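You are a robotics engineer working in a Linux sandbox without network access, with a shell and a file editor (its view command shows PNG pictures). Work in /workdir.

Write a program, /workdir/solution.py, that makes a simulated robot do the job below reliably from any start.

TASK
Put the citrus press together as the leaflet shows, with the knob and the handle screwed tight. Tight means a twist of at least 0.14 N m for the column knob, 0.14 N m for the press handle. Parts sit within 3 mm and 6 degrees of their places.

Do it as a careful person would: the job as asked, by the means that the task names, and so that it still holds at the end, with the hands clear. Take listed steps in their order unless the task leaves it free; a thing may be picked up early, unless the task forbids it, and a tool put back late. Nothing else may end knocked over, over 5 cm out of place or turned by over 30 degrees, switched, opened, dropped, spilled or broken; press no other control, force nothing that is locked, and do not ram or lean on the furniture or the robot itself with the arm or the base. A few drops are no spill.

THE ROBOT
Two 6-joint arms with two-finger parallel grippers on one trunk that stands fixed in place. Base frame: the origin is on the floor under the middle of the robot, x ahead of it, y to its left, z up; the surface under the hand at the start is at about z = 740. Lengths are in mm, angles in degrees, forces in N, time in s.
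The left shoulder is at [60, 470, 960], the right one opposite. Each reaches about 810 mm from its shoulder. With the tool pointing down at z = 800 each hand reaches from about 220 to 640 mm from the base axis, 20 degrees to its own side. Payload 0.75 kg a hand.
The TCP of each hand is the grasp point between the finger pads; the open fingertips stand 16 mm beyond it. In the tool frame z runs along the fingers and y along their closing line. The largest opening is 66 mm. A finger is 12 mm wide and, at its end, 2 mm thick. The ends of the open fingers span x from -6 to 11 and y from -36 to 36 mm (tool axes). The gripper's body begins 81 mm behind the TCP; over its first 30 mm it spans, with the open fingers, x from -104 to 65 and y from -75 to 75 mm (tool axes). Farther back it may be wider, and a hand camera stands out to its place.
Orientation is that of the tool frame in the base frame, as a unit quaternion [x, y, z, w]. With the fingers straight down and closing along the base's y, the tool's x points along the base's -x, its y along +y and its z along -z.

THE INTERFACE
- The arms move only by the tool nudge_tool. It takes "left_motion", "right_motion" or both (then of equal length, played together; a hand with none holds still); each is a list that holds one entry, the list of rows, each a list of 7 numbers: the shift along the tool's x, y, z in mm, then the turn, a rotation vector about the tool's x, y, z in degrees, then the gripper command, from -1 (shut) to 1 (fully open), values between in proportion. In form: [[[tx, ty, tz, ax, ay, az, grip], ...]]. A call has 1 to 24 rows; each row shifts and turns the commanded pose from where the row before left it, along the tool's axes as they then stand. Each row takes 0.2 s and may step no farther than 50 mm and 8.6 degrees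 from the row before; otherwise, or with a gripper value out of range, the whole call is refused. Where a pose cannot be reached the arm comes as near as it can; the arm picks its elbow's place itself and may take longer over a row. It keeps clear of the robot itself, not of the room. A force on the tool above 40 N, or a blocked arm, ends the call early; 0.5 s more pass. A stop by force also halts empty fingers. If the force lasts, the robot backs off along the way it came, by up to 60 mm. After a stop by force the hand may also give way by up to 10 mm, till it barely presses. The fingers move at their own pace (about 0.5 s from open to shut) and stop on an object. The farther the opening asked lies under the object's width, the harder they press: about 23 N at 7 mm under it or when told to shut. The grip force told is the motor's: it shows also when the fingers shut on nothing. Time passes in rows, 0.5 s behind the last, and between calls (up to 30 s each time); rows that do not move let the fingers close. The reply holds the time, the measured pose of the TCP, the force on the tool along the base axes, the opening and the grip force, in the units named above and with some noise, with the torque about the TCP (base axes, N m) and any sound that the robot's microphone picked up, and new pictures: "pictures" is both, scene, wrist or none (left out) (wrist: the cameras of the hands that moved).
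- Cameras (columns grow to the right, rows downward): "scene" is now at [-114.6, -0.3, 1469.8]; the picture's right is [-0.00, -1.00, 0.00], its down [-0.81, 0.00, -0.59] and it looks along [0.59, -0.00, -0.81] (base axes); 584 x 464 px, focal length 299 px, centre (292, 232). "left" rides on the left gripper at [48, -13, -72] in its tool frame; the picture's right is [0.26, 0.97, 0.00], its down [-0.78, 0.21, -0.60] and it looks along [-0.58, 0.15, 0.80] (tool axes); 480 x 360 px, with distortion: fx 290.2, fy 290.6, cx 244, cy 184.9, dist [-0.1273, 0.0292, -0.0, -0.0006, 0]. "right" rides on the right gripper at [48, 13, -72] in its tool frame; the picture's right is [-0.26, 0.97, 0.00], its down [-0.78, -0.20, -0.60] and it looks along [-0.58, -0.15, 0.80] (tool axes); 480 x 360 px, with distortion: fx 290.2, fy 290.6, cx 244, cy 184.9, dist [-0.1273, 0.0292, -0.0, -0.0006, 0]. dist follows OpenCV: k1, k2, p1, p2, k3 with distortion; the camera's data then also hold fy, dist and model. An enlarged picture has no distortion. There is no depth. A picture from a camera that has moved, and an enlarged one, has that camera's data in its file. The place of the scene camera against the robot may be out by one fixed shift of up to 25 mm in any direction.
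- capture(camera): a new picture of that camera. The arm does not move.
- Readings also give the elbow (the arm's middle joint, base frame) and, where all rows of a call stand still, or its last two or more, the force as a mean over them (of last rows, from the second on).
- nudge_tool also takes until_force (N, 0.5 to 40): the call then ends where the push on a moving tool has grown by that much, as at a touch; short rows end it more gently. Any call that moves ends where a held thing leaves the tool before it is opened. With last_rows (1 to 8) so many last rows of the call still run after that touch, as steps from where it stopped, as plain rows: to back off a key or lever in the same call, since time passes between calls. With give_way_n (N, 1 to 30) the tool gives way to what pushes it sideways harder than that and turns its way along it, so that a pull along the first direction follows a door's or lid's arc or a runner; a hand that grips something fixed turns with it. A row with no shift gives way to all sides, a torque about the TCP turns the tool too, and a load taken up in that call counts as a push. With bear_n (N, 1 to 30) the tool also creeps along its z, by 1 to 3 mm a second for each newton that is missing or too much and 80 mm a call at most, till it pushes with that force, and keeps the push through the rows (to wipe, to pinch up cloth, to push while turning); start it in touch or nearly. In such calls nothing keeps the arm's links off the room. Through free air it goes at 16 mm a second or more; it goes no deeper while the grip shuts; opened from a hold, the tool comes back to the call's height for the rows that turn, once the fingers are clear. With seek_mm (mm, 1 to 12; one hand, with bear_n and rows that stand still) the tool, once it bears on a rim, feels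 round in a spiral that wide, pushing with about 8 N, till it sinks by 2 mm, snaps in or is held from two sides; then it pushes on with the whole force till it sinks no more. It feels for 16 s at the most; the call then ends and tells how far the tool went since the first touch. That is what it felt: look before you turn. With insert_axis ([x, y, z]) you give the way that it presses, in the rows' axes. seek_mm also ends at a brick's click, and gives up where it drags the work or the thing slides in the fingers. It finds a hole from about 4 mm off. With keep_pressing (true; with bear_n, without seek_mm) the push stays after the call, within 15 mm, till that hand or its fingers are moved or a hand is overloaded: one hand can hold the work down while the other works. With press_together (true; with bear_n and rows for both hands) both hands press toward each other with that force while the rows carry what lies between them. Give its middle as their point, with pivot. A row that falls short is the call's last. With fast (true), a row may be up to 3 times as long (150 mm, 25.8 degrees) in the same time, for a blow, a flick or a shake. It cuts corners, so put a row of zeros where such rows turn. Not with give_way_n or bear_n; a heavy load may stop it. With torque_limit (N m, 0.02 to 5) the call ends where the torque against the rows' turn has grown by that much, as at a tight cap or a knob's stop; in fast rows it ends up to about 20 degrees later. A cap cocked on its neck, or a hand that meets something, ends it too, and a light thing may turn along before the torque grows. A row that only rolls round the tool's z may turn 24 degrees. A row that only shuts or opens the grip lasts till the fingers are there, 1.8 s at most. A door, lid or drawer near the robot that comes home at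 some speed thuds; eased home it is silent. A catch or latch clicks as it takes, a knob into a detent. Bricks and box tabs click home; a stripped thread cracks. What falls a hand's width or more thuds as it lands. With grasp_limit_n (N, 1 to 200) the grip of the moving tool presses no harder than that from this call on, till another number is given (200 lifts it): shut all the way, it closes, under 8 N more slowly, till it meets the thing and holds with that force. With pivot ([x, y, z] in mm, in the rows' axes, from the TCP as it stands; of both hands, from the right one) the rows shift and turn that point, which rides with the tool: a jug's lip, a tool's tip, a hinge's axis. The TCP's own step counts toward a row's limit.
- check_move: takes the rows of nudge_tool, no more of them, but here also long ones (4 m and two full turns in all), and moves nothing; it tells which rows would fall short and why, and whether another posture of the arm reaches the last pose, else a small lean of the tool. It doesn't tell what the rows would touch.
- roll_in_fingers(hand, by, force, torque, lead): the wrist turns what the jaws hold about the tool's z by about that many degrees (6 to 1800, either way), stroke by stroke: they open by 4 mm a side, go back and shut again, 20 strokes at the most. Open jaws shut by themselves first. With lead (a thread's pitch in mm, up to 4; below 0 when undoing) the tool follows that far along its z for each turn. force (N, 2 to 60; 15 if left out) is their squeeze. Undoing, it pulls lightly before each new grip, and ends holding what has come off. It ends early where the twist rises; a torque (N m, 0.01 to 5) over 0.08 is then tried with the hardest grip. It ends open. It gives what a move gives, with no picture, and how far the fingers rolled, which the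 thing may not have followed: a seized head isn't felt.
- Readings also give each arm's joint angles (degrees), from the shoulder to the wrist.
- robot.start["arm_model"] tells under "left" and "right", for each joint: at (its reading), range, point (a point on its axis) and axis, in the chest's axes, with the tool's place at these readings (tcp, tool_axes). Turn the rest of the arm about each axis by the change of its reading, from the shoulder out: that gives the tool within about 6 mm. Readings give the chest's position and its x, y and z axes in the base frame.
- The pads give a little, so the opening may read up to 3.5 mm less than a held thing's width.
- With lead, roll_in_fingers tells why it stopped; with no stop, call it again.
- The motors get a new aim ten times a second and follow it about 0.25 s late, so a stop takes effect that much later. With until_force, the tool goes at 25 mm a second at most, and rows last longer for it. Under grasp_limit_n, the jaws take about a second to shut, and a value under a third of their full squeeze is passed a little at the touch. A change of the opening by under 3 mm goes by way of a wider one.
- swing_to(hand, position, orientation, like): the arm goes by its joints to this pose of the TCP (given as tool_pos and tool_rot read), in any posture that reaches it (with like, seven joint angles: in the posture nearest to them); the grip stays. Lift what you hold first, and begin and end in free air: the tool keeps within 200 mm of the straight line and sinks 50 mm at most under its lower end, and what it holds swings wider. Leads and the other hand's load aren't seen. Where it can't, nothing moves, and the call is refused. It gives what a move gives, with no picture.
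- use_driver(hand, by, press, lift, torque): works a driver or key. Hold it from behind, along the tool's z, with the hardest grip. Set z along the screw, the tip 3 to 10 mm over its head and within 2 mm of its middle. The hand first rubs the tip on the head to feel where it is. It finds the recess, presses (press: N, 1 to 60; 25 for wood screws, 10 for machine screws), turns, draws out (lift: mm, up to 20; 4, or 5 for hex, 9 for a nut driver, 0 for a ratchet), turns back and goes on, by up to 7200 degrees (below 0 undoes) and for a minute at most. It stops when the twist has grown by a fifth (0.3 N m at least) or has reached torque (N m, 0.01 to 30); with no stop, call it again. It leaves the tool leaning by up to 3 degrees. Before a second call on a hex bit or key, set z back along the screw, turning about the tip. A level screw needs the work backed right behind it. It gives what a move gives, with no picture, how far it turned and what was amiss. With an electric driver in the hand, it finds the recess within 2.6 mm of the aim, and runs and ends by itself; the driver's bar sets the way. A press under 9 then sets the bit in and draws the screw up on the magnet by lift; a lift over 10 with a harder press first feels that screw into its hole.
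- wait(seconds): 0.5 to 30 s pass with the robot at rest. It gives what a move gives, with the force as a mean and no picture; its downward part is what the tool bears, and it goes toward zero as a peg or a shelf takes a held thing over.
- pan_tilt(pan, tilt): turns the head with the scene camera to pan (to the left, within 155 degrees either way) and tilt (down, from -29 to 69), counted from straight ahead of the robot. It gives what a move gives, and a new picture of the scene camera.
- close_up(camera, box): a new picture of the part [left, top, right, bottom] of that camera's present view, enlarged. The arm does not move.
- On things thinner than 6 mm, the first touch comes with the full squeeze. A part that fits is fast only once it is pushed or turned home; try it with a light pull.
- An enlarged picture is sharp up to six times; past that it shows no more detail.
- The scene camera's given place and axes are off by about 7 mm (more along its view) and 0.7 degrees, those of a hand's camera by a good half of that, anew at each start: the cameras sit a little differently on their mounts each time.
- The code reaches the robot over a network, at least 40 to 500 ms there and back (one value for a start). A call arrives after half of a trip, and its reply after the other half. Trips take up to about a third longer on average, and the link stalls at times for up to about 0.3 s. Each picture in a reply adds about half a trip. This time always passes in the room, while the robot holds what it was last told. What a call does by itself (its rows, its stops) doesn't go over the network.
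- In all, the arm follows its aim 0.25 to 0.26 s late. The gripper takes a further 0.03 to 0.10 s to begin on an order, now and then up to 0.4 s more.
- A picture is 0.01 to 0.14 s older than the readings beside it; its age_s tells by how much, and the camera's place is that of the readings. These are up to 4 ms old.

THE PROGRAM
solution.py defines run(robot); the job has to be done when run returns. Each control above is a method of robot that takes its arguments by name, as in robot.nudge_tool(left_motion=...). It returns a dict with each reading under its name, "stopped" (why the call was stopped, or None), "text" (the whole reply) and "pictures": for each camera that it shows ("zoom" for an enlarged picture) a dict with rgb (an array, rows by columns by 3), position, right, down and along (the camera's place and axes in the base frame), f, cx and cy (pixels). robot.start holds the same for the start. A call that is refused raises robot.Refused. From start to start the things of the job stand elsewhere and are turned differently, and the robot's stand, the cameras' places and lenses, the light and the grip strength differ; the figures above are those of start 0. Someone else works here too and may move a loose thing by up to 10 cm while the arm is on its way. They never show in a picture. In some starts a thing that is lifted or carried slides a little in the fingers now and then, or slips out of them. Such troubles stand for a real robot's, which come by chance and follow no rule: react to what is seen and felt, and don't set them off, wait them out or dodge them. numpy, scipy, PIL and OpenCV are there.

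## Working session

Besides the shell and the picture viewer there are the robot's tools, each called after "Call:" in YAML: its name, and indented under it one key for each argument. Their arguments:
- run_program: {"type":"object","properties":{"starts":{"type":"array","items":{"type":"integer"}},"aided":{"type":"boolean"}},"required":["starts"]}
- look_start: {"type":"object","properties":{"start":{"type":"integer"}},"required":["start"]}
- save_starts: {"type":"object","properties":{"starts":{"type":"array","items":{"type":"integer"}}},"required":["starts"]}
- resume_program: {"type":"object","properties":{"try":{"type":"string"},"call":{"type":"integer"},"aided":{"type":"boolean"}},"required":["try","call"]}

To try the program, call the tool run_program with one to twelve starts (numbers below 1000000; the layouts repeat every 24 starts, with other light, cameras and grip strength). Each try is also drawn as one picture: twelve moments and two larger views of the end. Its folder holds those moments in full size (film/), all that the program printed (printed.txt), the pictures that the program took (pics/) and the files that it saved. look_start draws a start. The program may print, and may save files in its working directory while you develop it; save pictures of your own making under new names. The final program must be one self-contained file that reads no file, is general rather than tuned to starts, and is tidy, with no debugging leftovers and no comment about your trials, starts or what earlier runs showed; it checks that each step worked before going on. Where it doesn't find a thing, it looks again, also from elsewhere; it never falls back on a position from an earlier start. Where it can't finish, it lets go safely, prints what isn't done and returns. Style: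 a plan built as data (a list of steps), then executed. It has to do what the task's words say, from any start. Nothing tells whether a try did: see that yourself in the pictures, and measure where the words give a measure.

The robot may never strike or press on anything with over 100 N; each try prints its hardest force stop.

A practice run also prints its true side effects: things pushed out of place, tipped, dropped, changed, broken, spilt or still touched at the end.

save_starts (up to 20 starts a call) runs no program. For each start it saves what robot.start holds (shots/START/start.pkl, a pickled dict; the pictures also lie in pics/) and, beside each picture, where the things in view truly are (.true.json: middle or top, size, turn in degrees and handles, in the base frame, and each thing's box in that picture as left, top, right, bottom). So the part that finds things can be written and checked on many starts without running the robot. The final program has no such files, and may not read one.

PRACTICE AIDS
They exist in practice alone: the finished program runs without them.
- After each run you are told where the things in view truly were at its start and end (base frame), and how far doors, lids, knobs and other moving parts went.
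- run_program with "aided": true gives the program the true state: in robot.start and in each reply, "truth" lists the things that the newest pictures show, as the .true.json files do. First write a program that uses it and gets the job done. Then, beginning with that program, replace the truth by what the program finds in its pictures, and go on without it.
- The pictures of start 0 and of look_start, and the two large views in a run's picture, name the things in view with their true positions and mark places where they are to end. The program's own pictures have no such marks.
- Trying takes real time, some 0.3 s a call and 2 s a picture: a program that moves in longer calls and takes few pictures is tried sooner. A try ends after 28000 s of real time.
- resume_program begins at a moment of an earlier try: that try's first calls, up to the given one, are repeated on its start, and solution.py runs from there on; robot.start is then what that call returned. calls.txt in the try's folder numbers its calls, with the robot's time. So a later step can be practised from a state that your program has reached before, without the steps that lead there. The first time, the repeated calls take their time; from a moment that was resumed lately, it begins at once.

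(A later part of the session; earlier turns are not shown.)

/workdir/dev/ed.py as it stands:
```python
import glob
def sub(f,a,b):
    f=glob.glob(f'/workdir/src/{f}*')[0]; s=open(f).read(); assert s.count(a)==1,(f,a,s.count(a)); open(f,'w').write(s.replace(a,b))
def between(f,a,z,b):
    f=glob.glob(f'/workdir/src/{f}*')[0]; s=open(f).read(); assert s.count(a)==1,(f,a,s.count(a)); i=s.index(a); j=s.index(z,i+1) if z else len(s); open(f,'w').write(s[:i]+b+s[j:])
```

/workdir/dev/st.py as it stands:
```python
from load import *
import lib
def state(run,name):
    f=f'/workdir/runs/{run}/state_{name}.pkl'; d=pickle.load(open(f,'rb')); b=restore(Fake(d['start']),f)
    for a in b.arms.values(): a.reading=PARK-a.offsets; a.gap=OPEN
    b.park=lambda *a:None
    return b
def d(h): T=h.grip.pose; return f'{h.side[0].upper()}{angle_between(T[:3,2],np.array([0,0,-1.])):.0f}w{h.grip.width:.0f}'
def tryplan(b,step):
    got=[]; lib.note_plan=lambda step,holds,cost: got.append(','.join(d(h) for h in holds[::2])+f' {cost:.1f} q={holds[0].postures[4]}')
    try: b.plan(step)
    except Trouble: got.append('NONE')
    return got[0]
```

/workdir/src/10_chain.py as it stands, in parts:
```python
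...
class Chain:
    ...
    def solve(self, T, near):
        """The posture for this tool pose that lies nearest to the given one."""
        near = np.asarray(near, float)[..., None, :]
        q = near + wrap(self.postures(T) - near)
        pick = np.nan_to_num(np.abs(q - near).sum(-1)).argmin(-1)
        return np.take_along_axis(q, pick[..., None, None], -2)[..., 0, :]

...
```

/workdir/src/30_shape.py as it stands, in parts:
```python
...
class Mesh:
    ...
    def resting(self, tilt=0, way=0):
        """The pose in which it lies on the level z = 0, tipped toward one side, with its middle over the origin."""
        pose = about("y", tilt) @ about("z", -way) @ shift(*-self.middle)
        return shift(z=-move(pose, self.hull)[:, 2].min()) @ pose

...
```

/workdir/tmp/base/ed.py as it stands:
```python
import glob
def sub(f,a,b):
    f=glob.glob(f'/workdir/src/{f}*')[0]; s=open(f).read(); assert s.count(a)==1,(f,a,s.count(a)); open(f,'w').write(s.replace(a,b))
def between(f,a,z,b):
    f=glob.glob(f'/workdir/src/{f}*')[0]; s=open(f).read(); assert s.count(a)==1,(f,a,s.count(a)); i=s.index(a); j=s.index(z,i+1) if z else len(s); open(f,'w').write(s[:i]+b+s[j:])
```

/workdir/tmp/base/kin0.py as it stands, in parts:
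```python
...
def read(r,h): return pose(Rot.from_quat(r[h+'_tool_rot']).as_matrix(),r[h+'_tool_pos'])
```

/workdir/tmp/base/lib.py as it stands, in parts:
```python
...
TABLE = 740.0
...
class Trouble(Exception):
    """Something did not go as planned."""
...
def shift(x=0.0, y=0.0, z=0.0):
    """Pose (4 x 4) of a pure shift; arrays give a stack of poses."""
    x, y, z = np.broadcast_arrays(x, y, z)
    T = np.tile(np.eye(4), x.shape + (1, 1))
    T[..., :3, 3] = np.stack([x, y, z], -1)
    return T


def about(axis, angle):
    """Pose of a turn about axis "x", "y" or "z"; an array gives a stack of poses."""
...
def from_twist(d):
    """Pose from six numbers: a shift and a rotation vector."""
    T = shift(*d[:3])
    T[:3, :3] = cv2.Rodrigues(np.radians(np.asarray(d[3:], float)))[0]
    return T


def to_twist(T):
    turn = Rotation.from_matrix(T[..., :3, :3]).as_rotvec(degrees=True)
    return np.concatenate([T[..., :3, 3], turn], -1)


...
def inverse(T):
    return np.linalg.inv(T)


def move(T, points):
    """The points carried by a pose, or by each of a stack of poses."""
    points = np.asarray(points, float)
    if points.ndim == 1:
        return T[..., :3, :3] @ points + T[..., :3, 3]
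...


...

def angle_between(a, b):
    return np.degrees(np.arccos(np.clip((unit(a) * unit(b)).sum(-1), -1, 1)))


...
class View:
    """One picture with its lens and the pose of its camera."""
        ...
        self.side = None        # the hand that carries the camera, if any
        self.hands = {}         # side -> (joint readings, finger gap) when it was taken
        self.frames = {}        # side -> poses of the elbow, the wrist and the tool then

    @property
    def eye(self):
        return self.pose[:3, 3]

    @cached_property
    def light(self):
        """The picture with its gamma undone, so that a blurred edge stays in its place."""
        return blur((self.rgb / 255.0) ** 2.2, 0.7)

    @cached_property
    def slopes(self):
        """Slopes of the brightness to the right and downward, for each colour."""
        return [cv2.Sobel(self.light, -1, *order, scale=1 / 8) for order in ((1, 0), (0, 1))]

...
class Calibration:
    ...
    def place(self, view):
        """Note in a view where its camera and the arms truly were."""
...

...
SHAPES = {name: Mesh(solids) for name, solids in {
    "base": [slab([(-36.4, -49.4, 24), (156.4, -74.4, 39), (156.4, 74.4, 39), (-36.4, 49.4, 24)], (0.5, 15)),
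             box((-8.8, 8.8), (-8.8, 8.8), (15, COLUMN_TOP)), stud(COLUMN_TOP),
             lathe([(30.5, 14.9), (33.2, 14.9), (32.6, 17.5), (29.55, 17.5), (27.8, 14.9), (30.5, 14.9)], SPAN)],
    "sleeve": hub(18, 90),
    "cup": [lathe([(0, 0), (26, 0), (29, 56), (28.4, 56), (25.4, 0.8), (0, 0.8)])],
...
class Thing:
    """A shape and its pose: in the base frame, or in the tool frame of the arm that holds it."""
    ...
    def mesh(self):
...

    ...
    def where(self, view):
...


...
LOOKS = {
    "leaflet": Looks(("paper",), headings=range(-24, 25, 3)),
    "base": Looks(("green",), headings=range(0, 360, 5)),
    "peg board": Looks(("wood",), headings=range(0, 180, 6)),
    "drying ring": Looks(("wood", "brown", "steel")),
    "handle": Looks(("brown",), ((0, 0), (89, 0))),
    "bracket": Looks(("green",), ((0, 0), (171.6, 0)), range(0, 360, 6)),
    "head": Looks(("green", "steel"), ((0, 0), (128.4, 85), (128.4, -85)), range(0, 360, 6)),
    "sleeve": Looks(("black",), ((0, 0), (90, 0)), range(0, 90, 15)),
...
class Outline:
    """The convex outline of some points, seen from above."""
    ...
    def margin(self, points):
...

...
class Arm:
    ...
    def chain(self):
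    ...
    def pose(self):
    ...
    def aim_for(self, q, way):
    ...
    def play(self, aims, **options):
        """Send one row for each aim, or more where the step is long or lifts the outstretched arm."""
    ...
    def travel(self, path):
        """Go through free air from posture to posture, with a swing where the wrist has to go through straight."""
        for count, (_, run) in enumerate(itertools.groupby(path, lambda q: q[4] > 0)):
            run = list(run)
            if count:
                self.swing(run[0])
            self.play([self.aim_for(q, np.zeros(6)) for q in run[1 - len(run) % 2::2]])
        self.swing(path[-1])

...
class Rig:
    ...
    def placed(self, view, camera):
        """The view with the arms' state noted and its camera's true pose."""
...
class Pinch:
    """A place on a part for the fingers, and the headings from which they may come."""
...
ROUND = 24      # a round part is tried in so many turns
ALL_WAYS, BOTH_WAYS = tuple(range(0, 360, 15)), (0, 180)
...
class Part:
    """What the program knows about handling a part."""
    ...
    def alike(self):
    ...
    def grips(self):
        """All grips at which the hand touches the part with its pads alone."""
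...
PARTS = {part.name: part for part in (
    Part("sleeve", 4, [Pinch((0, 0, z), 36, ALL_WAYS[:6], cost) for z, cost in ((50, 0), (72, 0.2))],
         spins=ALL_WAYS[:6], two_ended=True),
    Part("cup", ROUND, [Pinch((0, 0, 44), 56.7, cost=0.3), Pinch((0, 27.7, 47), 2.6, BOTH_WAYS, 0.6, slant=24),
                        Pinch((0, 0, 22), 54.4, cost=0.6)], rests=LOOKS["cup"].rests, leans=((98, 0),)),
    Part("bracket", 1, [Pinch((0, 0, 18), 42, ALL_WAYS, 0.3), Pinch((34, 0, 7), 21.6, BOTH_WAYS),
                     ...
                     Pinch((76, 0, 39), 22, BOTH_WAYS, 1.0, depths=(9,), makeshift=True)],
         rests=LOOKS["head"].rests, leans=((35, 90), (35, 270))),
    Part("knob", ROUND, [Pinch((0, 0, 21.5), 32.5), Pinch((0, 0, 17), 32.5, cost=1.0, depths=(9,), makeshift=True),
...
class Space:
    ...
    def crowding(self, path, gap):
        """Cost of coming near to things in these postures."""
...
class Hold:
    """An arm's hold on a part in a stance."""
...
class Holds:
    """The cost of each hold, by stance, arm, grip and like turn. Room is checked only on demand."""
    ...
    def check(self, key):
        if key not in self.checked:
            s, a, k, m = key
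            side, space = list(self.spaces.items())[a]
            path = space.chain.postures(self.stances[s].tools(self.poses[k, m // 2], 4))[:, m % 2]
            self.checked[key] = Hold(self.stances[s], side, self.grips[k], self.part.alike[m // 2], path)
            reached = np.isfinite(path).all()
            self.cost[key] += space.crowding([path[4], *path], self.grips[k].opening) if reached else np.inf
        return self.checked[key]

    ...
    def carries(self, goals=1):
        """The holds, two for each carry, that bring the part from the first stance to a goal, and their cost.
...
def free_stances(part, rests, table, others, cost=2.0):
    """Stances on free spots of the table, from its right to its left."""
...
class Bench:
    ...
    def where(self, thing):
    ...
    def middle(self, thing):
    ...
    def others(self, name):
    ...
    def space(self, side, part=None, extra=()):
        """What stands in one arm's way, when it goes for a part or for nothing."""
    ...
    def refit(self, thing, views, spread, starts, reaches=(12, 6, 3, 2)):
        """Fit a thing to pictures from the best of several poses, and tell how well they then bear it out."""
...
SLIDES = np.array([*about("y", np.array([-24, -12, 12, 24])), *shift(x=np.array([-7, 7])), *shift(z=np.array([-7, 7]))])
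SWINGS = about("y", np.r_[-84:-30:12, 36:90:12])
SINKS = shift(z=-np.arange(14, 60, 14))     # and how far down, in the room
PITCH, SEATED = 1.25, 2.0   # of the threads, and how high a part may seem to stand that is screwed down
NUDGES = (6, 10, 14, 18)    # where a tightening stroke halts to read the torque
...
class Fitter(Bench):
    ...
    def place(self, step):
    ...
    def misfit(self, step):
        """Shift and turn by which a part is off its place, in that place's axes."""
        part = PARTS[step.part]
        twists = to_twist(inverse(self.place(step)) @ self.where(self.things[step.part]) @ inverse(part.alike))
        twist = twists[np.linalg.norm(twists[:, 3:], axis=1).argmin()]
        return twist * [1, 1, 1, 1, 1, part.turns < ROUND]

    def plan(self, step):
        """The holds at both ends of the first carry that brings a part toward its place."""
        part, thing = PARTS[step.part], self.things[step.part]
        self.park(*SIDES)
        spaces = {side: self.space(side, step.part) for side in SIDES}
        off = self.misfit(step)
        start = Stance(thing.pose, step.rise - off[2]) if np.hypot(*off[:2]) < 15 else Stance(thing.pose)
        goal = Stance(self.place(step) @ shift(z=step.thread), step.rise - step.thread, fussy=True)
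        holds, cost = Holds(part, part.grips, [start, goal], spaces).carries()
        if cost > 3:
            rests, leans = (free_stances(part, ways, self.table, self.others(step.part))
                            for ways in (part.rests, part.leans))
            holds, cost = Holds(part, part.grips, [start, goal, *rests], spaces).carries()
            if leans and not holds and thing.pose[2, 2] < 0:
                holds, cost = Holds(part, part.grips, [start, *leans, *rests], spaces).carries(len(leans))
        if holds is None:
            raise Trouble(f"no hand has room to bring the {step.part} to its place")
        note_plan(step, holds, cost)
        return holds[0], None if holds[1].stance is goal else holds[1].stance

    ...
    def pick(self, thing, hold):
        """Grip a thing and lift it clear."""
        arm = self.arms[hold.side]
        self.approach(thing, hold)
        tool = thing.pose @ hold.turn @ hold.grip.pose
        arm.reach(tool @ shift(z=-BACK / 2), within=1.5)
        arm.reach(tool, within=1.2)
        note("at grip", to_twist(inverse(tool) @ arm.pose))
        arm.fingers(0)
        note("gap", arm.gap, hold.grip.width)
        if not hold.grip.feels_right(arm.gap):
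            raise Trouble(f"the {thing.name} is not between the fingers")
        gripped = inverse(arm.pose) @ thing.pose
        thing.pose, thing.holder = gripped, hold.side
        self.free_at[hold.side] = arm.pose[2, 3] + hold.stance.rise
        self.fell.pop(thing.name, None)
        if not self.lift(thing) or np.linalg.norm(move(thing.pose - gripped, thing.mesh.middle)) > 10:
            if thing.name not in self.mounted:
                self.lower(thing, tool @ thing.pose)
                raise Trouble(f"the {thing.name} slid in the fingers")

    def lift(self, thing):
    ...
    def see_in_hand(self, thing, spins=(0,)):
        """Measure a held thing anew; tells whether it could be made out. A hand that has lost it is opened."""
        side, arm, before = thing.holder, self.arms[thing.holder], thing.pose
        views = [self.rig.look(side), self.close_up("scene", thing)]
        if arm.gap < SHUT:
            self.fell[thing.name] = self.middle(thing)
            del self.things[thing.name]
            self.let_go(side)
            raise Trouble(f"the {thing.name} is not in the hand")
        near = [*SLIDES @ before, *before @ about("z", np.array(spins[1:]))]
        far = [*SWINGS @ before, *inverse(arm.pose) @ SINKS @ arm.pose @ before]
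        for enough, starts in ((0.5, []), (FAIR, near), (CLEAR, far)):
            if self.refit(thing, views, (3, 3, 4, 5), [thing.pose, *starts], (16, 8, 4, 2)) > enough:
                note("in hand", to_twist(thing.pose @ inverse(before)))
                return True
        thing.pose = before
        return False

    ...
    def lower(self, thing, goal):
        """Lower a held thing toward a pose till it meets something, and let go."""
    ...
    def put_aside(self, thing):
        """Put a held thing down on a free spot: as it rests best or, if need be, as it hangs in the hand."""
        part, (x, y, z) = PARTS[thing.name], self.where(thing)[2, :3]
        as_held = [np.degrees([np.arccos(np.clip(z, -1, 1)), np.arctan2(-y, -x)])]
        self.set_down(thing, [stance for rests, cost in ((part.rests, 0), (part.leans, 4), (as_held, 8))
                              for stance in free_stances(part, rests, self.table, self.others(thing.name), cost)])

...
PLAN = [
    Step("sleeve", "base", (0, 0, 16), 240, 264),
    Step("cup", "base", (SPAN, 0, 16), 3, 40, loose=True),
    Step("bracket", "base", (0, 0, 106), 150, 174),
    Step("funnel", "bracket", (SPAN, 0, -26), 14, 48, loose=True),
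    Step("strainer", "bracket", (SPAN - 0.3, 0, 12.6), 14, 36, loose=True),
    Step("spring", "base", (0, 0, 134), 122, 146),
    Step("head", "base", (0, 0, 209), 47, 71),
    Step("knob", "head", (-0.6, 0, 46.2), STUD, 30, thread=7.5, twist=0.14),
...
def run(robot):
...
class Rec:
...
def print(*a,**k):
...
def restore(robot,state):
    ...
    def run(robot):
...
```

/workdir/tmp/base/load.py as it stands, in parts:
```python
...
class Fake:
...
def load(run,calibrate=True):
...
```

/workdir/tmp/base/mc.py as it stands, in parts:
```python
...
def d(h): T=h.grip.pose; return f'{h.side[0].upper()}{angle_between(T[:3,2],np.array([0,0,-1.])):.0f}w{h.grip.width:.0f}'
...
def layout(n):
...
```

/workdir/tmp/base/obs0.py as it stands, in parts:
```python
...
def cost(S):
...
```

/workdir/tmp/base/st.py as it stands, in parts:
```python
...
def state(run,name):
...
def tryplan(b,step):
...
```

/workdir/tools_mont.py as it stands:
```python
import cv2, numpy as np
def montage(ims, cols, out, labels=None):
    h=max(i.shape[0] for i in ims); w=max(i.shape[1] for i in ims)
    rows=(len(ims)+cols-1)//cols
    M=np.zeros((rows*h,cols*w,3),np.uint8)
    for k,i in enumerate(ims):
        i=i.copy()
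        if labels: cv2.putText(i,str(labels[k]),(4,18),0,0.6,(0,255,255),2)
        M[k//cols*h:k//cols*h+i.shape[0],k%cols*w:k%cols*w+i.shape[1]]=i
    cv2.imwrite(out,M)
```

```bash
cd /workdir/dev && export OMP_NUM_THREADS=1 OPENBLAS_NUM_THREADS=1 && cat > u8.py <<'E'
from load import *
import lib
D=pickle.load(open('../tmp/inhand.pkl','rb')); B={}
def setup(c):
    if c['run'] not in B:
        f=f"/workdir/runs/{c['run']}/state_start.pkl"; B[c['run']]=restore(Fake(pickle.load(open(f,'rb'))['start']),f)
    b=B[c['run']]
    for s,a in b.arms.items(): a.reading,a.gap=c['arms'][s]
    b.things={k:Thing(k,p) for k,p in c['things'].items()}; th=b.things[c['name']]=Thing(c['name'],c['pose'],c['side'])
    return b,th,[b.rig.placed(View(p),cam) for p,cam in c['pics']]
def err(c,pose):
    m=SHAPES[c['name']]; a=c['pose']
    return np.linalg.norm(move(a,m.middle)-move(pose,m.middle)),angle_between(a[:3,2],pose[:3,2])
if __name__=='__main__':
    rng=np.random.default_rng(0); out=[]
    for c in D[::2]:
        if c['score']<.3: continue
        b,th,views=setup(c); arm=b.arms[c['side']]; up=lambda z: inverse(arm.pose)@shift(z=z)@arm.pose
        for slid in (0,1):
            sink,swing=(rng.uniform(5,40),rng.uniform(-40,40)*(rng.random()<.7)) if slid else (0,0)
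            before=up(sink)@about('y',-swing)@c['pose']@from_twist(rng.normal(0,.7,6))
            keys=[(z,a) for z in range(0,57,7) for a in range(-60,61,12)]+[('x',-7),('x',7),('z',-7),('z',7)]
            res={}; t=time.time()
            for z,a in keys:
                p=(shift(**{z:a}) if isinstance(z,str) else about('y',a)@up(-z))@before
                s=b.refit(th,views,(3,3,4,5),[p],(16,8,4,2)); res[z,a]=(s,*err(c,th.pose),np.linalg.norm(move(th.pose-before,th.mesh.middle)),angle_between(th.pose[:3,2],before[:3,2]))
            out.append((c['run'],c['call'],c['name'],c['score'],sink,swing,res)); print(c['name'],slid,round(time.time()-t,1),flush=True)
            pickle.dump(out,open('../tmp/u8.pkl','wb'))
E
nohup python3 u8.py > ../tmp/u8.txt 2>&1 &
sleep 240; tail -3 ../tmp/u8.txt; wc -l ../tmp/u8.txt ../tmp/mc_base.txt; grep NONE ../tmp/mc_base.txt; free -m
```

```text
funnel 1 9.3
strainer 0 12.3
strainer 1 13.3
   24 ../tmp/u8.txt
  225 ../tmp/mc_base.txt
  249 total
fallen 4 L 16 strainer [ 487. -141.] T131 NONE 1s
fallen 23 L 0 spring [656. 144.] T90 NONE 1s
fallen 112 L 4 strainer [612. -87.] T131 NONE 1s
fallen 166 L 21 strainer [545.  -5.] T131 NONE 6s
fallen 175 L 17 strainer [ 555. -159.] T131 NONE 1s
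fallen 224 L 19 handle [ 357. -290.] T89 NONE 1s
               total        used        free      shared  buff/cache   available
Mem:            3984         795        2816          13         638        3189
Swap:              0           0           0
```

```bash
cd /workdir/dev && export OMP_NUM_THREADS=1 OPENBLAS_NUM_THREADS=1 && sed -n 88,94p ../src/30_shape.py && python3 -c "
from load import *
m=SHAPES['head']
for r in [(173.6,0),(173.6,180)]:
    P=move(m.resting(*r),m.hull); k=P[:,2].argsort()[:400]; low=m.hull[P[:,2]<P[:,2].min()+.4]; print(r,low.min(0),low.max(0))
"; cat plan1.py; cat t25.py | head -30; wc -l ../tmp/u8.txt
```

```text
        return points[np.unique(np.round(points / self.spacing), axis=0, return_index=True)[1]]

    def resting(self, tilt=0, way=0):
        """The pose in which it lies on the level z = 0, tipped toward one side, with its middle over the origin."""
        pose = about("y", tilt) @ about("z", -way) @ shift(*-self.middle)
        return shift(z=-move(pose, self.hull)[:, 2].min()) @ pose

(173.6, 0) [85.  -2.6 55.6] [87.6  2.6 55.6]
(173.6, 180) [-21.    -9.53  44.  ] [85.    9.53 55.6 ]
from t25 import *
def d(h): T=h.grip.pose; return f'{h.side[0].upper()}{angle_between(T[:3,2],np.array([0,0,-1.])):.0f}w{h.grip.width:.0f}'
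if __name__=='__main__':
  for n in map(int,sys.argv[1:]):
    cal,scene,looks,tr=data(n); table=table_outline(scene); rig=Rig(Fake(getlog(RUNS[n])[0][2])); rig.calibration=cal
    th={k:Thing(k,p) for k,p in pickle.load(open(f'../tmp/found{n}.pkl','rb')).items()}; line=f'{n}'
    if n==18: th['knob'].pose=shift(*move(th['knob'].pose,th['knob'].mesh.middle)[:2],TABLE)@SHAPES['knob'].resting(180); th['knob'].pose[:2,3]=402-7,-166+3
    for step in PLAN[:7]+sorted(PLAN[7:],key=lambda s:s.part!='knob'):
        name=step.part; part=PARTS[name]; t=time.time(); others=[t for t in th.values() if t.name!=name]
        spaces={s:Space(rig.arms[s],[(t.mesh,t.pose) for t in others]) for s in SIDES}; home=th[step.on].pose@shift(*step.at)
        ss=[Stance(th[name].pose),Stance(home@shift(z=step.thread),step.rise-step.thread)]
        h,c=Holds(part,part.grips,ss,spaces).carries()
        if c>3: h,c=Holds(part,part.grips,ss+free_stances(part,table,others),spaces).carries()
        line+=f'|{name[:3]} {"NONE" if h is None else ",".join(d(x) for x in h[::2])} {c:.1f}'+(f' {time.time()-t:.0f}s' if time.time()-t>10 else '')
        th[name].pose=home
        if step.twist:
            t=time.time()
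            try: h,arc=plan_strokes(part,home,spaces); line+=f' [{d(h)} {arc} {strain(spaces[h.side].chain,h.postures[2:]).max():.1f} {time.time()-t:.0f}s]'
            except Trouble: line+=' [NONE]'
    print(line,flush=True)
from ds import *
def full_view(n,cal,scene):
    L=getlog(RUNS[n]); full=[View(r['pictures']['scene']) for m,k,r in L if m=='pan_tilt'][-1]; full.hands=scene[0].hands; return cal.place(full)
if __name__=='__main__':
  ims=[]
  for n in (1,9,10,18):
    cal,scene,looks,tr=data(n)
    for v in scene[1:]:
        t=time.time(); c=Clues(v); im=gam(v)//2
        for k,col in (('steel',(255,120,0)),('green',(0,255,0)),('black',(255,0,255)),('wood',(0,255,255)),('brown',(0,0,255))): im[c.paints[k]]=col
        ims.append(im)
    print(time.time()-t,c.scale)
  montage([cv2.resize(i,None,fx=.66,fy=.66,interpolation=cv2.INTER_AREA) for i in ims],4,'../tmp/a.png')
28 ../tmp/u8.txt
```

```bash
cd /workdir/dev && cp lib.py ../tmp/base/lib.py && python3 - <<'E'
from ed import *
# 1 travel with the friction taken off
sub('50','''            self.play([self.aim_for(q, np.zeros(6)) for q in run[1 - len(run) % 2::2]])
''','''            stops = [self.joints, *run[1 - len(run) % 2::2]]
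            self.play([self.aim_for(q, np.clip(q - last, -1, 1)) for last, q in itertools.pairwise(stops)])
''')
# 4 room for the shut fingers
sub('55','''            self.checked[key] = Hold(self.stances[s], side, self.grips[k], self.part.alike[m // 2], path)
            reached = np.isfinite(path).all()
            self.cost[key] += space.crowding([path[4], *path], self.grips[k].opening) if reached else np.inf
''','''            grip = self.grips[k]
            self.checked[key] = Hold(self.stances[s], side, grip, self.part.alike[m // 2], path)
            able = np.isfinite(path).all() and np.isfinite(space.crowding(path[4::2], grip.width))
            self.cost[key] += space.crowding([path[4], *path], grip.opening) if able else np.inf
''')
# 5 the head upside down
sub('45','((0, 0), (128.4, 85), (128.4, -85))','((0, 0), (128.4, 85), (128.4, -85), (173.6, 180))')
sub('55','rests=LOOKS["head"].rests, leans','rests=LOOKS["head"].rests[:3], leans')
E
cat > nom.py <<'E'
"""nominal plans on all layouts: nom.py from:to"""
from mc import *
for n in range(*map(int,sys.argv[1].split(':'))):
    if n==22: continue
    b=layout(n); line=f'{n}'
    for step in PLAN:
        got=[]; lib.note_plan=lambda step,holds,cost: got.append(','.join(d(h) for h in holds[::2])+f' {cost:.1f}')
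        try: b.plan(step)
        except Trouble: got.append('NONE')
        line+=f'|{step.part[:3]} {got[0]}'; b.things[step.part].pose=b.place(step)
    print(line,flush=True)
E
export OMP_NUM_THREADS=1 OPENBLAS_NUM_THREADS=1; time python3 nom.py 0:24 > ../tmp/nom_base.txt; cat ../tmp/nom_base.txt;  wc -l ../tmp/u8.txt
```

```text
0|sle L66w36 0.2|cup L24w57 0.3|bra L54w42 1.1|fun R30w3 0.0|str R30w46 1.3|spr L72w35 0.5|hea L60w22 0.6|kno R54w32 0.7|han R60w26 0.0
1|sle L72w36 0.8|cup R12w57 0.3|bra L42w42,L54w42 4.1|fun R12w3 0.0|str R12w46 1.0|spr L66w35 0.2|hea L60w22 0.7|kno R48w32 0.1|han R42w26 0.0
2|sle R54w36 0.3|cup R12w57 0.3|bra L54w42 1.6|fun R12w3 0.0|str R12w46 1.0|spr L66w35 0.3|hea L66w22 1.4|kno R54w32 0.0|han R36w26 0.0
3|sle L60w36 0.0|cup L24w57 0.3|bra L54w42 1.3|fun R30w3 0.0|str R30w46 1.3|spr L138w35 0.0|hea L54w22 0.0|kno R54w32 0.4|han R60w26 0.0
4|sle L60w36 0.1|cup L36w57 0.4|bra L48w42 2.4|fun R42w3 0.7|str R48w46 2.3|spr L54w35 0.3|hea L36w22 0.3|kno R48w32 0.0|han R66w26 0.2
5|sle L60w36 0.0|cup L36w57 0.5|bra L54w42 0.9|fun L24w3 0.0|str L0w46 0.8|spr L36w35 0.0|hea L54w22 0.0|kno L30w32 1.0|han L24w26 0.1
6|sle R60w36 0.6|cup R30w57 0.3|bra L18w42,L54w42 5.1|fun R30w3 0.0|str R24w46 1.2|spr L120w35 0.3|hea L60w22 0.9|kno R60w32 0.1|han R60w26 0.0
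7|sle L72w36 0.3|cup L30w57 0.3|bra L54w42 0.9|fun R30w3 0.0|str R30w46 1.2|spr L138w35 0.0|hea L42w22 0.0|kno R54w32 0.3|han R66w26 0.0
8|sle L66w36 0.3|cup L6w57 0.3|bra L54w42 0.9|fun R24w3 0.0|str R24w46 1.1|spr L42w35 0.0|hea L60w22 0.0|kno R54w32 0.2|han R48w26 0.0
9|sle L72w36 0.5|cup L0w57 0.3|bra L54w42 0.9|fun R42w3 0.4|str R42w46 1.7|spr L36w35 0.0|hea L48w22 0.0|kno R60w32 2.3|han R66w26 0.2
10|sle L60w36 0.0|cup R42w57 0.5|bra L54w42 1.3|fun L30w3 0.0|str R36w46 1.5|spr L36w35 0.0|hea L54w22 0.0|kno R60w32 1.8|han R102w26 0.5
11|sle L60w36 0.1|cup L24w57 0.3|bra L54w42 0.9|fun R30w3 0.0|str R30w46 1.3|spr L138w35 0.0|hea L42w22 0.0|kno R78w32 0.5|han R60w26 0.0
12|sle L60w36 0.2|cup L24w57 0.3|bra L54w42 0.9|fun R30w3 0.0|str R30w46 1.4|spr L42w35 0.0|hea L42w22 0.0|kno R54w32 0.4|han R54w26 0.0
13|sle L60w36 0.1|cup L18w57 0.3|bra L54w42 1.6|fun R30w3 0.0|str R18w46 1.1|spr L54w35 0.1|hea L54w22 0.1|kno R96w32 0.5|han R48w26 0.0
14|sle L120w36 0.0|cup L12w57 0.3|bra L54w42 0.9|fun R42w3 0.4|str L24w46 1.6|spr L36w35 1.3|hea L30w22,L24w22 2.7|kno R60w32 2.9|han R96w26 0.7
15|sle L60w36 0.1|cup L24w57 0.3|bra L54w42 1.2|fun R30w3 0.2|str R36w46 1.5|spr L126w35 0.0|hea L42w22 0.1|kno R54w32 1.0|han R66w26 0.0
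16|sle R66w36 1.2|cup R36w57 0.4|bra L54w42 1.6|fun R30w3 0.1|str R36w46 1.5|spr L66w35 0.4|hea L60w22 0.7|kno R60w32 0.7|han R72w26 0.0
17|sle L72w36 1.1|cup L36w57 0.3|bra L42w42,L54w42 5.3|fun R36w3 0.2|str R36w46 1.5|spr L120w35 0.8|hea L0w22,L66w22 3.1|kno R60w32 2.0|han R72w26 0.1
18|sle L60w36 0.1|cup L12w57 0.3|bra L54w42 1.1|fun R36w3 0.2|str R36w46 1.6|spr L36w35 0.0|hea L18w22 0.0|kno R180w32,R120w24,R102w32 12.6|han R72w26 0.1
19|sle L60w36 0.8|cup R24w57 0.3|bra L54w42 1.1|fun R24w3 0.0|str R24w46 1.1|spr L36w35 0.0|hea L36w22 0.2|kno R54w32 0.2|han R48w26 0.0
20|sle L60w36 0.5|cup R24w57 0.3|bra L54w42 1.2|fun R30w3 0.0|str R24w46 1.1|spr L48w35 0.0|hea L48w22 0.0|kno R48w32 0.1|han R48w26 0.0
21|sle L78w36 1.5|cup L12w57 0.3|bra L42w42,L54w42 3.9|fun R30w3 0.1|str R36w46 1.4|spr L126w35 0.0|hea L48w22 0.0|kno R60w32 0.3|han R66w26 0.0
23|sle L72w36 1.0|cup R18w57 0.3|bra L30w8,L54w42 8.0|fun R12w3 0.0|str R12w46 1.0|spr L60w35 0.7|hea L18w22,R48w22 2.7|kno R72w32 0.5|han R42w26 0.0
42 ../tmp/u8.txt
real	1m58.586s
user	1m56.980s
sys	0m0.926s
```

```bash
cd /workdir && diff -r src tmp/bak/src_035; cmp solution.py tmp/bak/solution_035.py && echo "solution.py = 035"; pgrep -af python; wc -l tmp/u8.txt tmp/nom_base.txt
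```

```text
diff -r src/45_find.py tmp/bak/src_035/45_find.py
30c30
<     "head": Looks(("green", "steel"), ((0, 0), (128.4, 85), (128.4, -85), (173.6, 180)), range(0, 360, 6)),
---
>     "head": Looks(("green", "steel"), ((0, 0), (128.4, 85), (128.4, -85)), range(0, 360, 6)),
diff -r src/50_rig.py tmp/bak/src_035/50_rig.py
115,116c115
<             stops = [self.joints, *run[1 - len(run) % 2::2]]
<             self.play([self.aim_for(q, np.clip(q - last, -1, 1)) for last, q in itertools.pairwise(stops)])
---
>             self.play([self.aim_for(q, np.zeros(6)) for q in run[1 - len(run) % 2::2]])
diff -r src/55_plan.py tmp/bak/src_035/55_plan.py
104c104
<          rests=LOOKS["head"].rests[:3], leans=((35, 90), (35, 270))),
---
>          rests=LOOKS["head"].rests, leans=((35, 90), (35, 270))),
263,266c263,265
<             grip = self.grips[k]
<             self.checked[key] = Hold(self.stances[s], side, grip, self.part.alike[m // 2], path)
<             able = np.isfinite(path).all() and np.isfinite(space.crowding(path[4::2], grip.width))
<             self.cost[key] += space.crowding([path[4], *path], grip.opening) if able else np.inf
---
>             self.checked[key] = Hold(self.stances[s], side, self.grips[k], self.part.alike[m // 2], path)
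>             reached = np.isfinite(path).all()
>             self.cost[key] += space.crowding([path[4], *path], self.grips[k].opening) if reached else np.inf
solution.py = 035
 117 tmp/u8.txt
  23 tmp/nom_base.txt
 140 total
```

```bash
cd /workdir/dev && python3 - <<'E'
from ed import *
sub('75','(0, 0, 16), 240, 264)','(0, 0, 16), 240, 270)')
sub('75','(0, 0, 106), 150, 174)','(0, 0, 106), 150, 180)')
sub('75','(0, 0, 134), 122, 146)','(0, 0, 134), 122, 152)')
sub('75','(0, 0, 209), 47, 71)','(0, 0, 209), 47, 77)')
E
cat > ../mklib.sh <<'E'
#!/bin/bash
# refreshes dev/lib.py only
cd /workdir; cat src/*.py dev/devtools.py > dev/lib.py
E
chmod +x ../mklib.sh; ../mklib.sh; export OMP_NUM_THREADS=1 OPENBLAS_NUM_THREADS=1; time python3 nom.py 0:24 > ../tmp/nom_new.txt; cat > cmpn.py <<'E'
import sys
for a,b in zip(open(sys.argv[1]),open(sys.argv[2])):
    A,B=a.strip().split('|'),b.strip().split('|'); d=[f'{x} -> {y[4:]}' for x,y in zip(A[1:],B[1:]) if x.split()[1]!=y.split()[1] or abs(float(x.split()[-1])-float(y.split()[-1] if 'NONE' not in y else 99))>.25]
    if d: print(A[0],'; '.join(d))
E
python3 cmpn.py ../tmp/nom_base.txt ../tmp/nom_new.txt; wc -l ../tmp/u8.txt
```

```text
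0 sle L66w36 0.2 -> L60w36 0.2
3 spr L138w35 0.0 -> L48w35 0.0
7 spr L138w35 0.0 -> L42w35 0.0
11 spr L138w35 0.0 -> L42w35 0.0
16 sle R66w36 1.2 -> L72w36 1.3
17 bra L42w42,L54w42 5.3 -> L42w42,L60w42 6.4
18 kno R180w32,R120w24,R102w32 12.6 -> R174w32,R120w24,R102w32 14.3
23 spr L60w35 0.7 -> L78w35 0.9
133 ../tmp/u8.txt
real	2m17.438s
user	2m15.245s
sys	0m0.856s
```

```bash
cd /workdir/dev && sleep 420; cat > u9.py <<'E'
import pickle,numpy as np,collections
R=pickle.load(open('../tmp/u8.pkl','rb')); print(len(R))
near=[(0,a) for a in(-24,-12,12,24)]+[('x',-7),('x',7),('z',-7),('z',7)]
far=[(0,a) for a in(-60,-48,-36,36,48,60)]+[(z,0) for z in(14,28,42,56)]
grid=[(z,a) for z in range(0,57,7) for a in range(-60,61,12)]
grid2=[(z,a) for z in range(0,43,7) for a in range(-48,49,12)]
grid3=[(z,a) for z in range(0,57,14) for a in range(-60,61,12)]
def staged(stages,pen=0):
    def f(res):
        best=None;n=0
        for enough,keys,p in stages:
            n+=len(keys)
            for k in keys:
                if best is None or res[k][0]-p>best[0]: best=(res[k][0]-p,*res[k][1:])
            if best[0]>enough: return best,n
        return None,n
    return f
V={'old':staged([(.5,[(0,0)],0),(.4,near,0),(.3,far,0)]),
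 'grid .4':staged([(.5,[(0,0)],0),(.4,near,0),(.3,grid,0)]),
 'grid .45':staged([(.5,[(0,0)],0),(.45,near,0),(.3,grid,0)]),
 'grid .5':staged([(.5,[(0,0)],0),(.5,near,0),(.3,grid,0)]),
 'grid .5 pen':staged([(.5,[(0,0)],0),(.5,near,0),(.3,grid,.05)]),
 'grid .5 pen2':staged([(.5,[(0,0)],0),(.5,near,.02),(.3,grid,.05)]),
 'grid .55 pen2':staged([(.55,[(0,0)],0),(.55,near,.02),(.3,grid,.05)]),
 'grid2 .5 pen':staged([(.5,[(0,0)],0),(.5,near,0),(.3,grid2,.05)]),
 'grid3 .5 pen':staged([(.5,[(0,0)],0),(.5,near,0),(.3,grid3,.05)])}
for name,f in V.items():
    c=collections.Counter(); N=[]; bad=[]
    for run,call,part,score,sink,swing,res in R:
        b,n=f(res); kind='slid' if sink else 'still'
        o='none' if b is None else 'ok' if b[1]<4 and b[2]<5 else 'WRONG'
        c[kind,o]+=1
        if not sink: N.append(n)
        if o=='WRONG': bad.append(f'{part[:3]}{"*" if not sink else ""}{b[1]:.0f}/{b[2]:.0f}@{100*b[0]:.0f}')
    print(name,dict(sorted(c.items())),'mean starts',round(np.mean(N)),' '.join(bad) if name!='old' else '')
E
python3 u9.py
```

```text
170
old {('slid', 'WRONG'): 11, ('slid', 'none'): 28, ('slid', 'ok'): 46, ('still', 'WRONG'): 3, ('still', 'none'): 5, ('still', 'ok'): 77} mean starts 8 
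grid .4 {('slid', 'WRONG'): 4, ('slid', 'none'): 5, ('slid', 'ok'): 76, ('still', 'WRONG'): 3, ('still', 'none'): 5, ('still', 'ok'): 77} mean starts 31 spr4/4@40 sle*5/0@48 sle*6/0@51 sle5/1@55 bra5/2@40 hea*5/2@50 sle5/0@51
grid .45 {('slid', 'WRONG'): 4, ('slid', 'none'): 5, ('slid', 'ok'): 76, ('still', 'WRONG'): 3, ('still', 'none'): 5, ('still', 'ok'): 77} mean starts 41 spr4/4@40 sle*5/0@48 sle*6/0@51 sle5/1@55 bra5/2@40 hea*5/2@50 sle5/0@51
grid .5 {('slid', 'WRONG'): 4, ('slid', 'none'): 5, ('slid', 'ok'): 76, ('still', 'WRONG'): 3, ('still', 'none'): 5, ('still', 'ok'): 77} mean starts 53 spr4/4@40 sle*5/0@48 sle*6/0@51 sle5/1@55 bra5/2@40 hea*5/2@50 sle5/0@51
grid .5 pen {('slid', 'WRONG'): 5, ('slid', 'none'): 10, ('slid', 'ok'): 70, ('still', 'WRONG'): 3, ('still', 'none'): 5, ('still', 'ok'): 77} mean starts 53 spr16/1@36 sle*5/0@48 sle*6/0@51 sle5/1@50 bra5/2@40 hea*5/2@50 sle5/0@51 spr10/1@32
grid .5 pen2 {('slid', 'WRONG'): 5, ('slid', 'none'): 10, ('slid', 'ok'): 70, ('still', 'WRONG'): 2, ('still', 'none'): 5, ('still', 'ok'): 78} mean starts 54 spr4/4@35 sle*6/0@49 sle5/1@50 bra5/2@38 hea*5/2@50 sle5/0@51 spr10/1@30
grid .55 pen2 {('slid', 'WRONG'): 4, ('slid', 'none'): 10, ('slid', 'ok'): 71, ('still', 'WRONG'): 2, ('still', 'none'): 5, ('still', 'ok'): 78} mean starts 66 spr4/4@35 sle*6/0@49 sle5/1@50 bra5/2@38 hea*5/2@50 spr10/1@30
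grid2 .5 pen {('slid', 'WRONG'): 5, ('slid', 'none'): 10, ('slid', 'ok'): 70, ('still', 'WRONG'): 3, ('still', 'none'): 5, ('still', 'ok'): 77} mean starts 35 spr16/1@36 sle*5/0@48 sle*6/0@51 sle5/1@50 bra5/2@40 hea*5/2@50 sle5/0@51 spr10/1@32
grid3 .5 pen {('slid', 'WRONG'): 5, ('slid', 'none'): 17, ('slid', 'ok'): 63, ('still', 'WRONG'): 3, ('still', 'none'): 5, ('still', 'ok'): 77} mean starts 31 spr16/1@36 sle*5/0@48 sle*6/0@51 sle5/1@50 bra5/2@40 hea*5/2@50 sle5/0@51 spr10/1@32
```

```bash
cd /workdir/dev && pkill -f u8.py; python3 - <<'E'
from ed import *
sub('70','''SWINGS = about("y", np.r_[-84:-30:12, 36:90:12])
SINKS = shift(z=-np.arange(14, 60, 14))     # and how far down, in the room
''','''SWINGS = about("y", np.arange(-84, 85, 12))
SINKS = shift(z=-np.arange(0, 57, 7))       # and how far down, in the room
''')
sub('70','''        far = [*SWINGS @ before, *inverse(arm.pose) @ SINKS @ arm.pose @ before]
''','''        far = [swing @ sunk for swing in SWINGS for sunk in inverse(arm.pose) @ SINKS @ arm.pose @ before]
''')
sub('70','''        part = PARTS[step.part]
        twists = to_twist(inverse(self.place(step)) @ self.where(self.things[step.part]) @ inverse(part.alike))
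        twist = twists[np.linalg.norm(twists[:, 3:], axis=1).argmin()]
        return twist * [1, 1, 1, 1, 1, part.turns < ROUND]
''','''        part, place = PARTS[step.part], self.place(step)
        twist = to_twist(inverse(place) @ part.like(self.where(self.things[step.part]), place))
        return twist * [1, 1, 1, 1, 1, part.turns < ROUND]
''')
sub('55','''    @cached_property
    def grips(self):''','''    def like(self, pose, near):
        """Of the poses in which it is the same as in the given one, that which is turned least against another."""
        poses = pose @ self.alike
        return poses[np.linalg.norm(to_twist(inverse(near) @ poses)[:, 3:], axis=1).argmin()]

    @cached_property
    def grips(self):''')
sub('70','''        gripped = inverse(arm.pose) @ thing.pose
        thing.pose, thing.holder = gripped, hold.side
''','''        stood, gripped = thing.pose, inverse(arm.pose) @ thing.pose
        thing.pose, thing.holder = gripped, hold.side
''')
sub('70','''                self.lower(thing, tool @ thing.pose)
                raise Trouble(f"the {thing.name} slid in the fingers")
''','''                self.put_back(thing, stood, tool)
                raise Trouble(f"the {thing.name} slid in the fingers")

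    def put_back(self, thing, stood, tool):
        """Lower a thing that has slid in the fingers: as it stood if the hand has room for that, else as it hangs."""
        side, arm = thing.holder, self.arms[thing.holder]
        goal = PARTS[thing.name].like(stood, self.where(thing))
        q = arm.chain.solve(goal @ inverse(thing.pose), arm.joints)
        able = np.isfinite(q).all() and self.space(side, thing.name).crowding([q], self.grips[side].opening) < np.inf
        self.lower(thing, goal if able else tool @ thing.pose)
''')
E
../mklib.sh; sed -n 1,66p ../src/10_chain.py; export OMP_NUM_THREADS=1 OPENBLAS_NUM_THREADS=1; cat > v1.py <<'E'
from st import *
b=state('036_start45','failed'); th=b.things['handle']; print(b.middle(th),tryplan(b,PLAN[8]))
for extra in ([Pinch((0,0,7),17.9,cost=1.5,depths=(10,),makeshift=True)],[Pinch((0,0,20),15.4,cost=1.5,depths=(10,),makeshift=True)],[Pinch((0,0,38),23.5,cost=1.5,depths=(9,),makeshift=True)],[Pinch((0,0,86),26.6,cost=1.5,spare=4,depths=(9,),makeshift=True)]):
    old=PARTS['handle']; PARTS['handle']=Part('handle',ROUND,old.pinches+extra); t=time.time(); print(extra[0].place,tryplan(b,PLAN[8]),round(time.time()-t)); PARTS['handle']=old
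E
python3 v1.py
```

```text
# ---------------------------------------------------------------- kinematics

JOINTS = [0, 1, 3, 4, 5, 6]     # the third of the seven angles in a reading is no joint


class Chain:
    """Waist, shoulder, elbow and a three-joint wrist, measured off the robot's arm model."""

    def __init__(self, model, chest):
        points = np.array(model["point"])
        self.limits = np.array(model["range"])[JOINTS]
        self.root = shift(*(points[1] + np.round(chest)))
        self.sign = np.sign(model["axis"][0][2])
        upper = points[3] - points[1]
        self.upper = np.linalg.norm(upper)
        self.bend = angle_between(upper, np.array([0, 0, 1.0])) * np.sign(upper[0]) - model["at"][1]
        self.fore = np.linalg.norm(points[5] - points[3])
        self.hand = np.linalg.norm(model["tcp"] - points[5])

    def frames(self, q):
        """Poses of the elbow, the wrist and the tool."""
        q = np.moveaxis(np.asarray(q, float), -1, 0)
        elbow = (self.root @ about("z", self.sign * q[0]) @ about("y", q[1] + self.bend)
                 @ shift(z=self.upper) @ about("y", q[2] - self.bend - 90))
        wrist = elbow @ shift(self.fore) @ about("x", self.sign * q[3])
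        tool = (wrist @ about("y", q[4]) @ about("x", self.sign * q[5])
                @ shift(self.hand) @ about("y", 90))
        return elbow, wrist, tool

    def tool(self, q):
        return self.frames(q)[2]

    def postures(self, T):
        """Joint angles for both turns of the wrist (last but one axis); NaN beyond reach."""
        T = inverse(self.root) @ T
        wrist = T[..., :3, 3] - self.hand * T[..., :3, 2]
        d = np.linalg.norm(wrist, axis=-1)
        a, b = self.upper, self.fore
        with np.errstate(invalid="ignore"):
            at_shoulder = np.degrees(np.arccos((a * a + d * d - b * b) / (2 * a * d)))
            at_wrist = np.degrees(np.arccos((b * b + d * d - a * a) / (2 * b * d)))
        azimuth = np.degrees(np.arctan2(wrist[..., 1], wrist[..., 0]))
        rise = np.degrees(np.arcsin(wrist[..., 2] / d))
        shoulder = 90 - rise - at_shoulder - self.bend
        pitch = at_wrist - rise
        M = about("y", -pitch) @ about("z", -azimuth) @ T @ about("y", -90)
        found = []
        for s in (1, -1):
            hand = np.degrees([self.sign * np.arctan2(s * M[..., 1, 0], -s * M[..., 2, 0]),
                               s * np.arccos(np.clip(M[..., 0, 0], -1, 1)),
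                               self.sign * np.arctan2(s * M[..., 0, 1], s * M[..., 0, 2])])
            found.append(np.stack([self.sign * azimuth, shoulder, pitch - shoulder + 90, *hand], -1))
        return np.stack(found, -2)

    def solve(self, T, near):
        """The posture for this tool pose that lies nearest to the given one."""
        near = np.asarray(near, float)[..., None, :]
        q = near + wrap(self.postures(T) - near)
        pick = np.nan_to_num(np.abs(q - near).sum(-1)).argmin(-1)
        return np.take_along_axis(q, pick[..., None, None], -2)[..., 0, :]

    def jacobian(self, q):
        """Shift and turn of the tool, in its own axes, for each degree of each joint."""
        return to_twist(inverse(self.tool(q)) @ self.tool(q + 0.01 * np.eye(6))).T / 0.01


[ 521.01 -303.38  752.04] NONE
(0, 0, 7) R72w18 8.1 q=[19.91 41.9  87.67 -4.9  34.41 17.17] 2
(0, 0, 20) R78w15 8.6 q=[19.66 42.52 85.14 -2.01 42.07 14.6 ] 3
(0, 0, 38) NONE 4
(0, 0, 86) NONE 4
```

```bash
cd /workdir/dev && export OMP_NUM_THREADS=1 OPENBLAS_NUM_THREADS=1; cat > mc2.py <<'E'
"""planner coverage for parts that have rolled against something: mc2.py seeds [variant]"""
from mc import *
ROLL={0:(90,0),1:(87,0),3:(37,0),4:(131,0),5:(90,0),7:(73,0),8:(89,0)}
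def case2(seed):
    rng=np.random.default_rng(seed); n=rng.choice([k for k in range(24) if k!=22]); b=layout(n); k=list(ROLL)[seed%7]; step=PLAN[k]
    for s in PLAN[:k]: b.things[s.part].pose=b.place(s)
    th=b.things[step.part]; mid=b.middle(th); tree=cKDTree(np.concatenate([move(t.pose,t.mesh.skin) for t in b.others(step.part)]))
    for _ in range(3000):
        a=rng.uniform(0,360); r=rng.uniform(0,170); u=np.array([np.cos(np.radians(a)),np.sin(np.radians(a))])
        pose=shift(*mid[:2]+r*u,TABLE)@about('z',a+90+180*rng.integers(2)+rng.normal(0,25))@th.mesh.resting(*ROLL[k])
        P=move(pose,th.mesh.skin); dist=tree.query(P,distance_upper_bound=6)[0].min()
        if 1.8<dist<3.5 and b.table.margin(P).min()>0 and all(Outline(move(t.pose,t.mesh.hull)).margin(move(pose,th.mesh.middle))<0 for t in b.others(step.part)): break
    else: return None
    th.pose=pose; near=min(b.others(step.part),key=lambda t: cKDTree(move(t.pose,t.mesh.skin)).query(P)[0].min()); return n,b,step,near.name
if __name__=='__main__':
    if len(sys.argv)>2: exec(open(sys.argv[2]).read())
    for seed in (range(*map(int,sys.argv[1].split(':'))) if ':' in sys.argv[1] else map(int,sys.argv[1].split(','))):
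        c=case2(seed)
        if not c: continue
        n,b,step,near=c; th=b.things[step.part]; t=time.time(); got=[]
        lib.note_plan=lambda step,holds,cost: got.append(','.join(d(h) for h in holds[::2])+f' {cost:.1f}')
        try: b.plan(step)
        except Trouble: got.append('NONE')
        print(seed,'L',n,step.part,b.middle(th)[:2].round(0),near.replace(' ','_'),got[0],f'{time.time()-t:.0f}s',flush=True)
E
(python3 mc2.py 0:70 > ../tmp/a.txt & python3 mc2.py 70:140 > ../tmp/b.txt; wait); cat ../tmp/a.txt ../tmp/b.txt > ../tmp/mc2_base.txt; awk '{n[$4]++; if(/NONE/) f[$4]++} END{for(k in n) print k,f[k]+0,"of",n[k]}' ../tmp/mc2_base.txt; grep NONE ../tmp/mc2_base.txt | sort -k4,4
```

```text
funnel 0 of 20
strainer 6 of 20
knob 5 of 20
cup 0 of 20
spring 3 of 20
handle 2 of 20
sleeve 1 of 20
125 L 10 handle [ 489. -265.] peg_board NONE 3s
41 L 15 handle [ 439. -225.] peg_board NONE 4s
12 L 14 knob [ 575. -233.] leaflet NONE 15s
5 L 15 knob [ 404. -247.] drying_ring NONE 12s
54 L 7 knob [522.  -4.] base NONE 2s
82 L 16 knob [ 513. -253.] drying_ring NONE 8s
89 L 19 knob [ 525. -414.] leaflet NONE 27s
56 L 8 sleeve [587. 206.] spring NONE 18s
109 L 12 spring [616. 122.] leaflet NONE 3s
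60 L 4 spring [692.  33.] leaflet NONE 0s
74 L 4 spring [685.  27.] leaflet NONE 0s
10 L 17 strainer [511. -75.] base NONE 1s
122 L 19 strainer [ 471. -182.] peg_board NONE 1s
129 L 12 strainer [ 539. -107.] leaflet NONE 7s
136 L 23 strainer [ 451. -156.] base NONE 3s
17 L 17 strainer [ 601. -203.] peg_board NONE 1s
52 L 23 strainer [ 585. -245.] peg_board NONE 1s
```

```bash
cd /workdir/dev && export OMP_NUM_THREADS=1 OPENBLAS_NUM_THREADS=1; python3 - <<'E'
from ed import *
sub('70','''            if leans and not holds and thing.pose[2, 2] < 0:
                holds, cost = Holds(part, part.grips, [start, *leans, *rests], spaces).carries(len(leans))
''','''            if leans and not holds and thing.pose[2, 2] < 0:
                holds, cost = Holds(part, part.grips, [start, *leans, *rests], spaces).carries(len(leans))
            if not holds:
                aside = free_stances(part, [attitude(thing.pose)], self.table, self.others(step.part))
                holds, cost = Holds(part, part.grips, [start, *aside], spaces).carries(len(aside))
''')
sub('70','''        part, (x, y, z) = PARTS[thing.name], self.where(thing)[2, :3]
        as_held = [np.degrees([np.arccos(np.clip(z, -1, 1)), np.arctan2(-y, -x)])]
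''','''        part, as_held = PARTS[thing.name], [attitude(self.where(thing))]
''')
sub('00','''def angle_between(a, b):''','''def attitude(T):
    """How far a thing is tilted, and toward which of its sides."""
    x, y, z = T[2, :3]
    return np.degrees([np.arccos(np.clip(z, -1, 1)), np.arctan2(-y, -x)])


def angle_between(a, b):''')
E
../mklib.sh; S=$(grep NONE ../tmp/mc2_base.txt | cut -d' ' -f1 | paste -sd,); cat > ../tmp/var1.py <<'E'
def add(name,*extra): PARTS[name].pinches=PARTS[name].pinches+list(extra)
add('handle',Pinch((0,0,7),17.9,cost=1.5,depths=(10,),makeshift=True))
add('knob',Pinch((0,0,14.3),28.7,ALL_WAYS[:1],1.5,7,(6,10),bank=90,makeshift=True))
add('spring',Pinch((0,0,62),35.4,cost=1.5,spare=5,depths=(2,12),makeshift=True))
add('sleeve',Pinch((0,0,78),36,ALL_WAYS[:6],cost=1.5,spare=5,depths=(2,12),makeshift=True))
E
(python3 mc2.py $S > ../tmp/a.txt & python3 mc2.py $S ../tmp/var1.py > ../tmp/b.txt; wait); paste -d'|' ../tmp/a.txt <(sed 's/.*\] [a-z_]* //' ../tmp/b.txt) | sort -k4,4
```

```text
125 L 10 handle [ 489. -265.] peg_board NONE 7s|NONE 13s
41 L 15 handle [ 439. -225.] peg_board NONE 9s|NONE 13s
12 L 14 knob [ 575. -233.] leaflet NONE 26s|R90w29,L48w32 8.5 20s
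5 L 15 knob [ 404. -247.] drying_ring NONE 21s|R90w29,R72w32 8.2 19s
54 L 7 knob [522.  -4.] base NONE 4s|R90w29,R72w32 8.0 13s
82 L 16 knob [ 513. -253.] drying_ring NONE 12s|R90w29,R96w32 7.2 19s
89 L 19 knob [ 525. -414.] leaflet NONE 44s|R90w29,R72w32 7.2 29s
56 L 8 sleeve [587. 206.] spring L96w36 5.0 46s|L96w36 5.0 58s
109 L 12 spring [616. 122.] leaflet NONE 5s|L84w35,L42w35 7.8 7s
60 L 4 spring [692.  33.] leaflet NONE 1s|NONE 1s
74 L 4 spring [685.  27.] leaflet NONE 1s|NONE 1s
10 L 17 strainer [511. -75.] base NONE 1s|NONE 1s
122 L 19 strainer [ 471. -182.] peg_board NONE 1s|NONE 1s
129 L 12 strainer [ 539. -107.] leaflet NONE 12s|NONE 12s
136 L 23 strainer [ 451. -156.] base NONE 6s|NONE 6s
17 L 17 strainer [ 601. -203.] peg_board NONE 1s|NONE 1s
52 L 23 strainer [ 585. -245.] peg_board NONE 1s|NONE 1s
```

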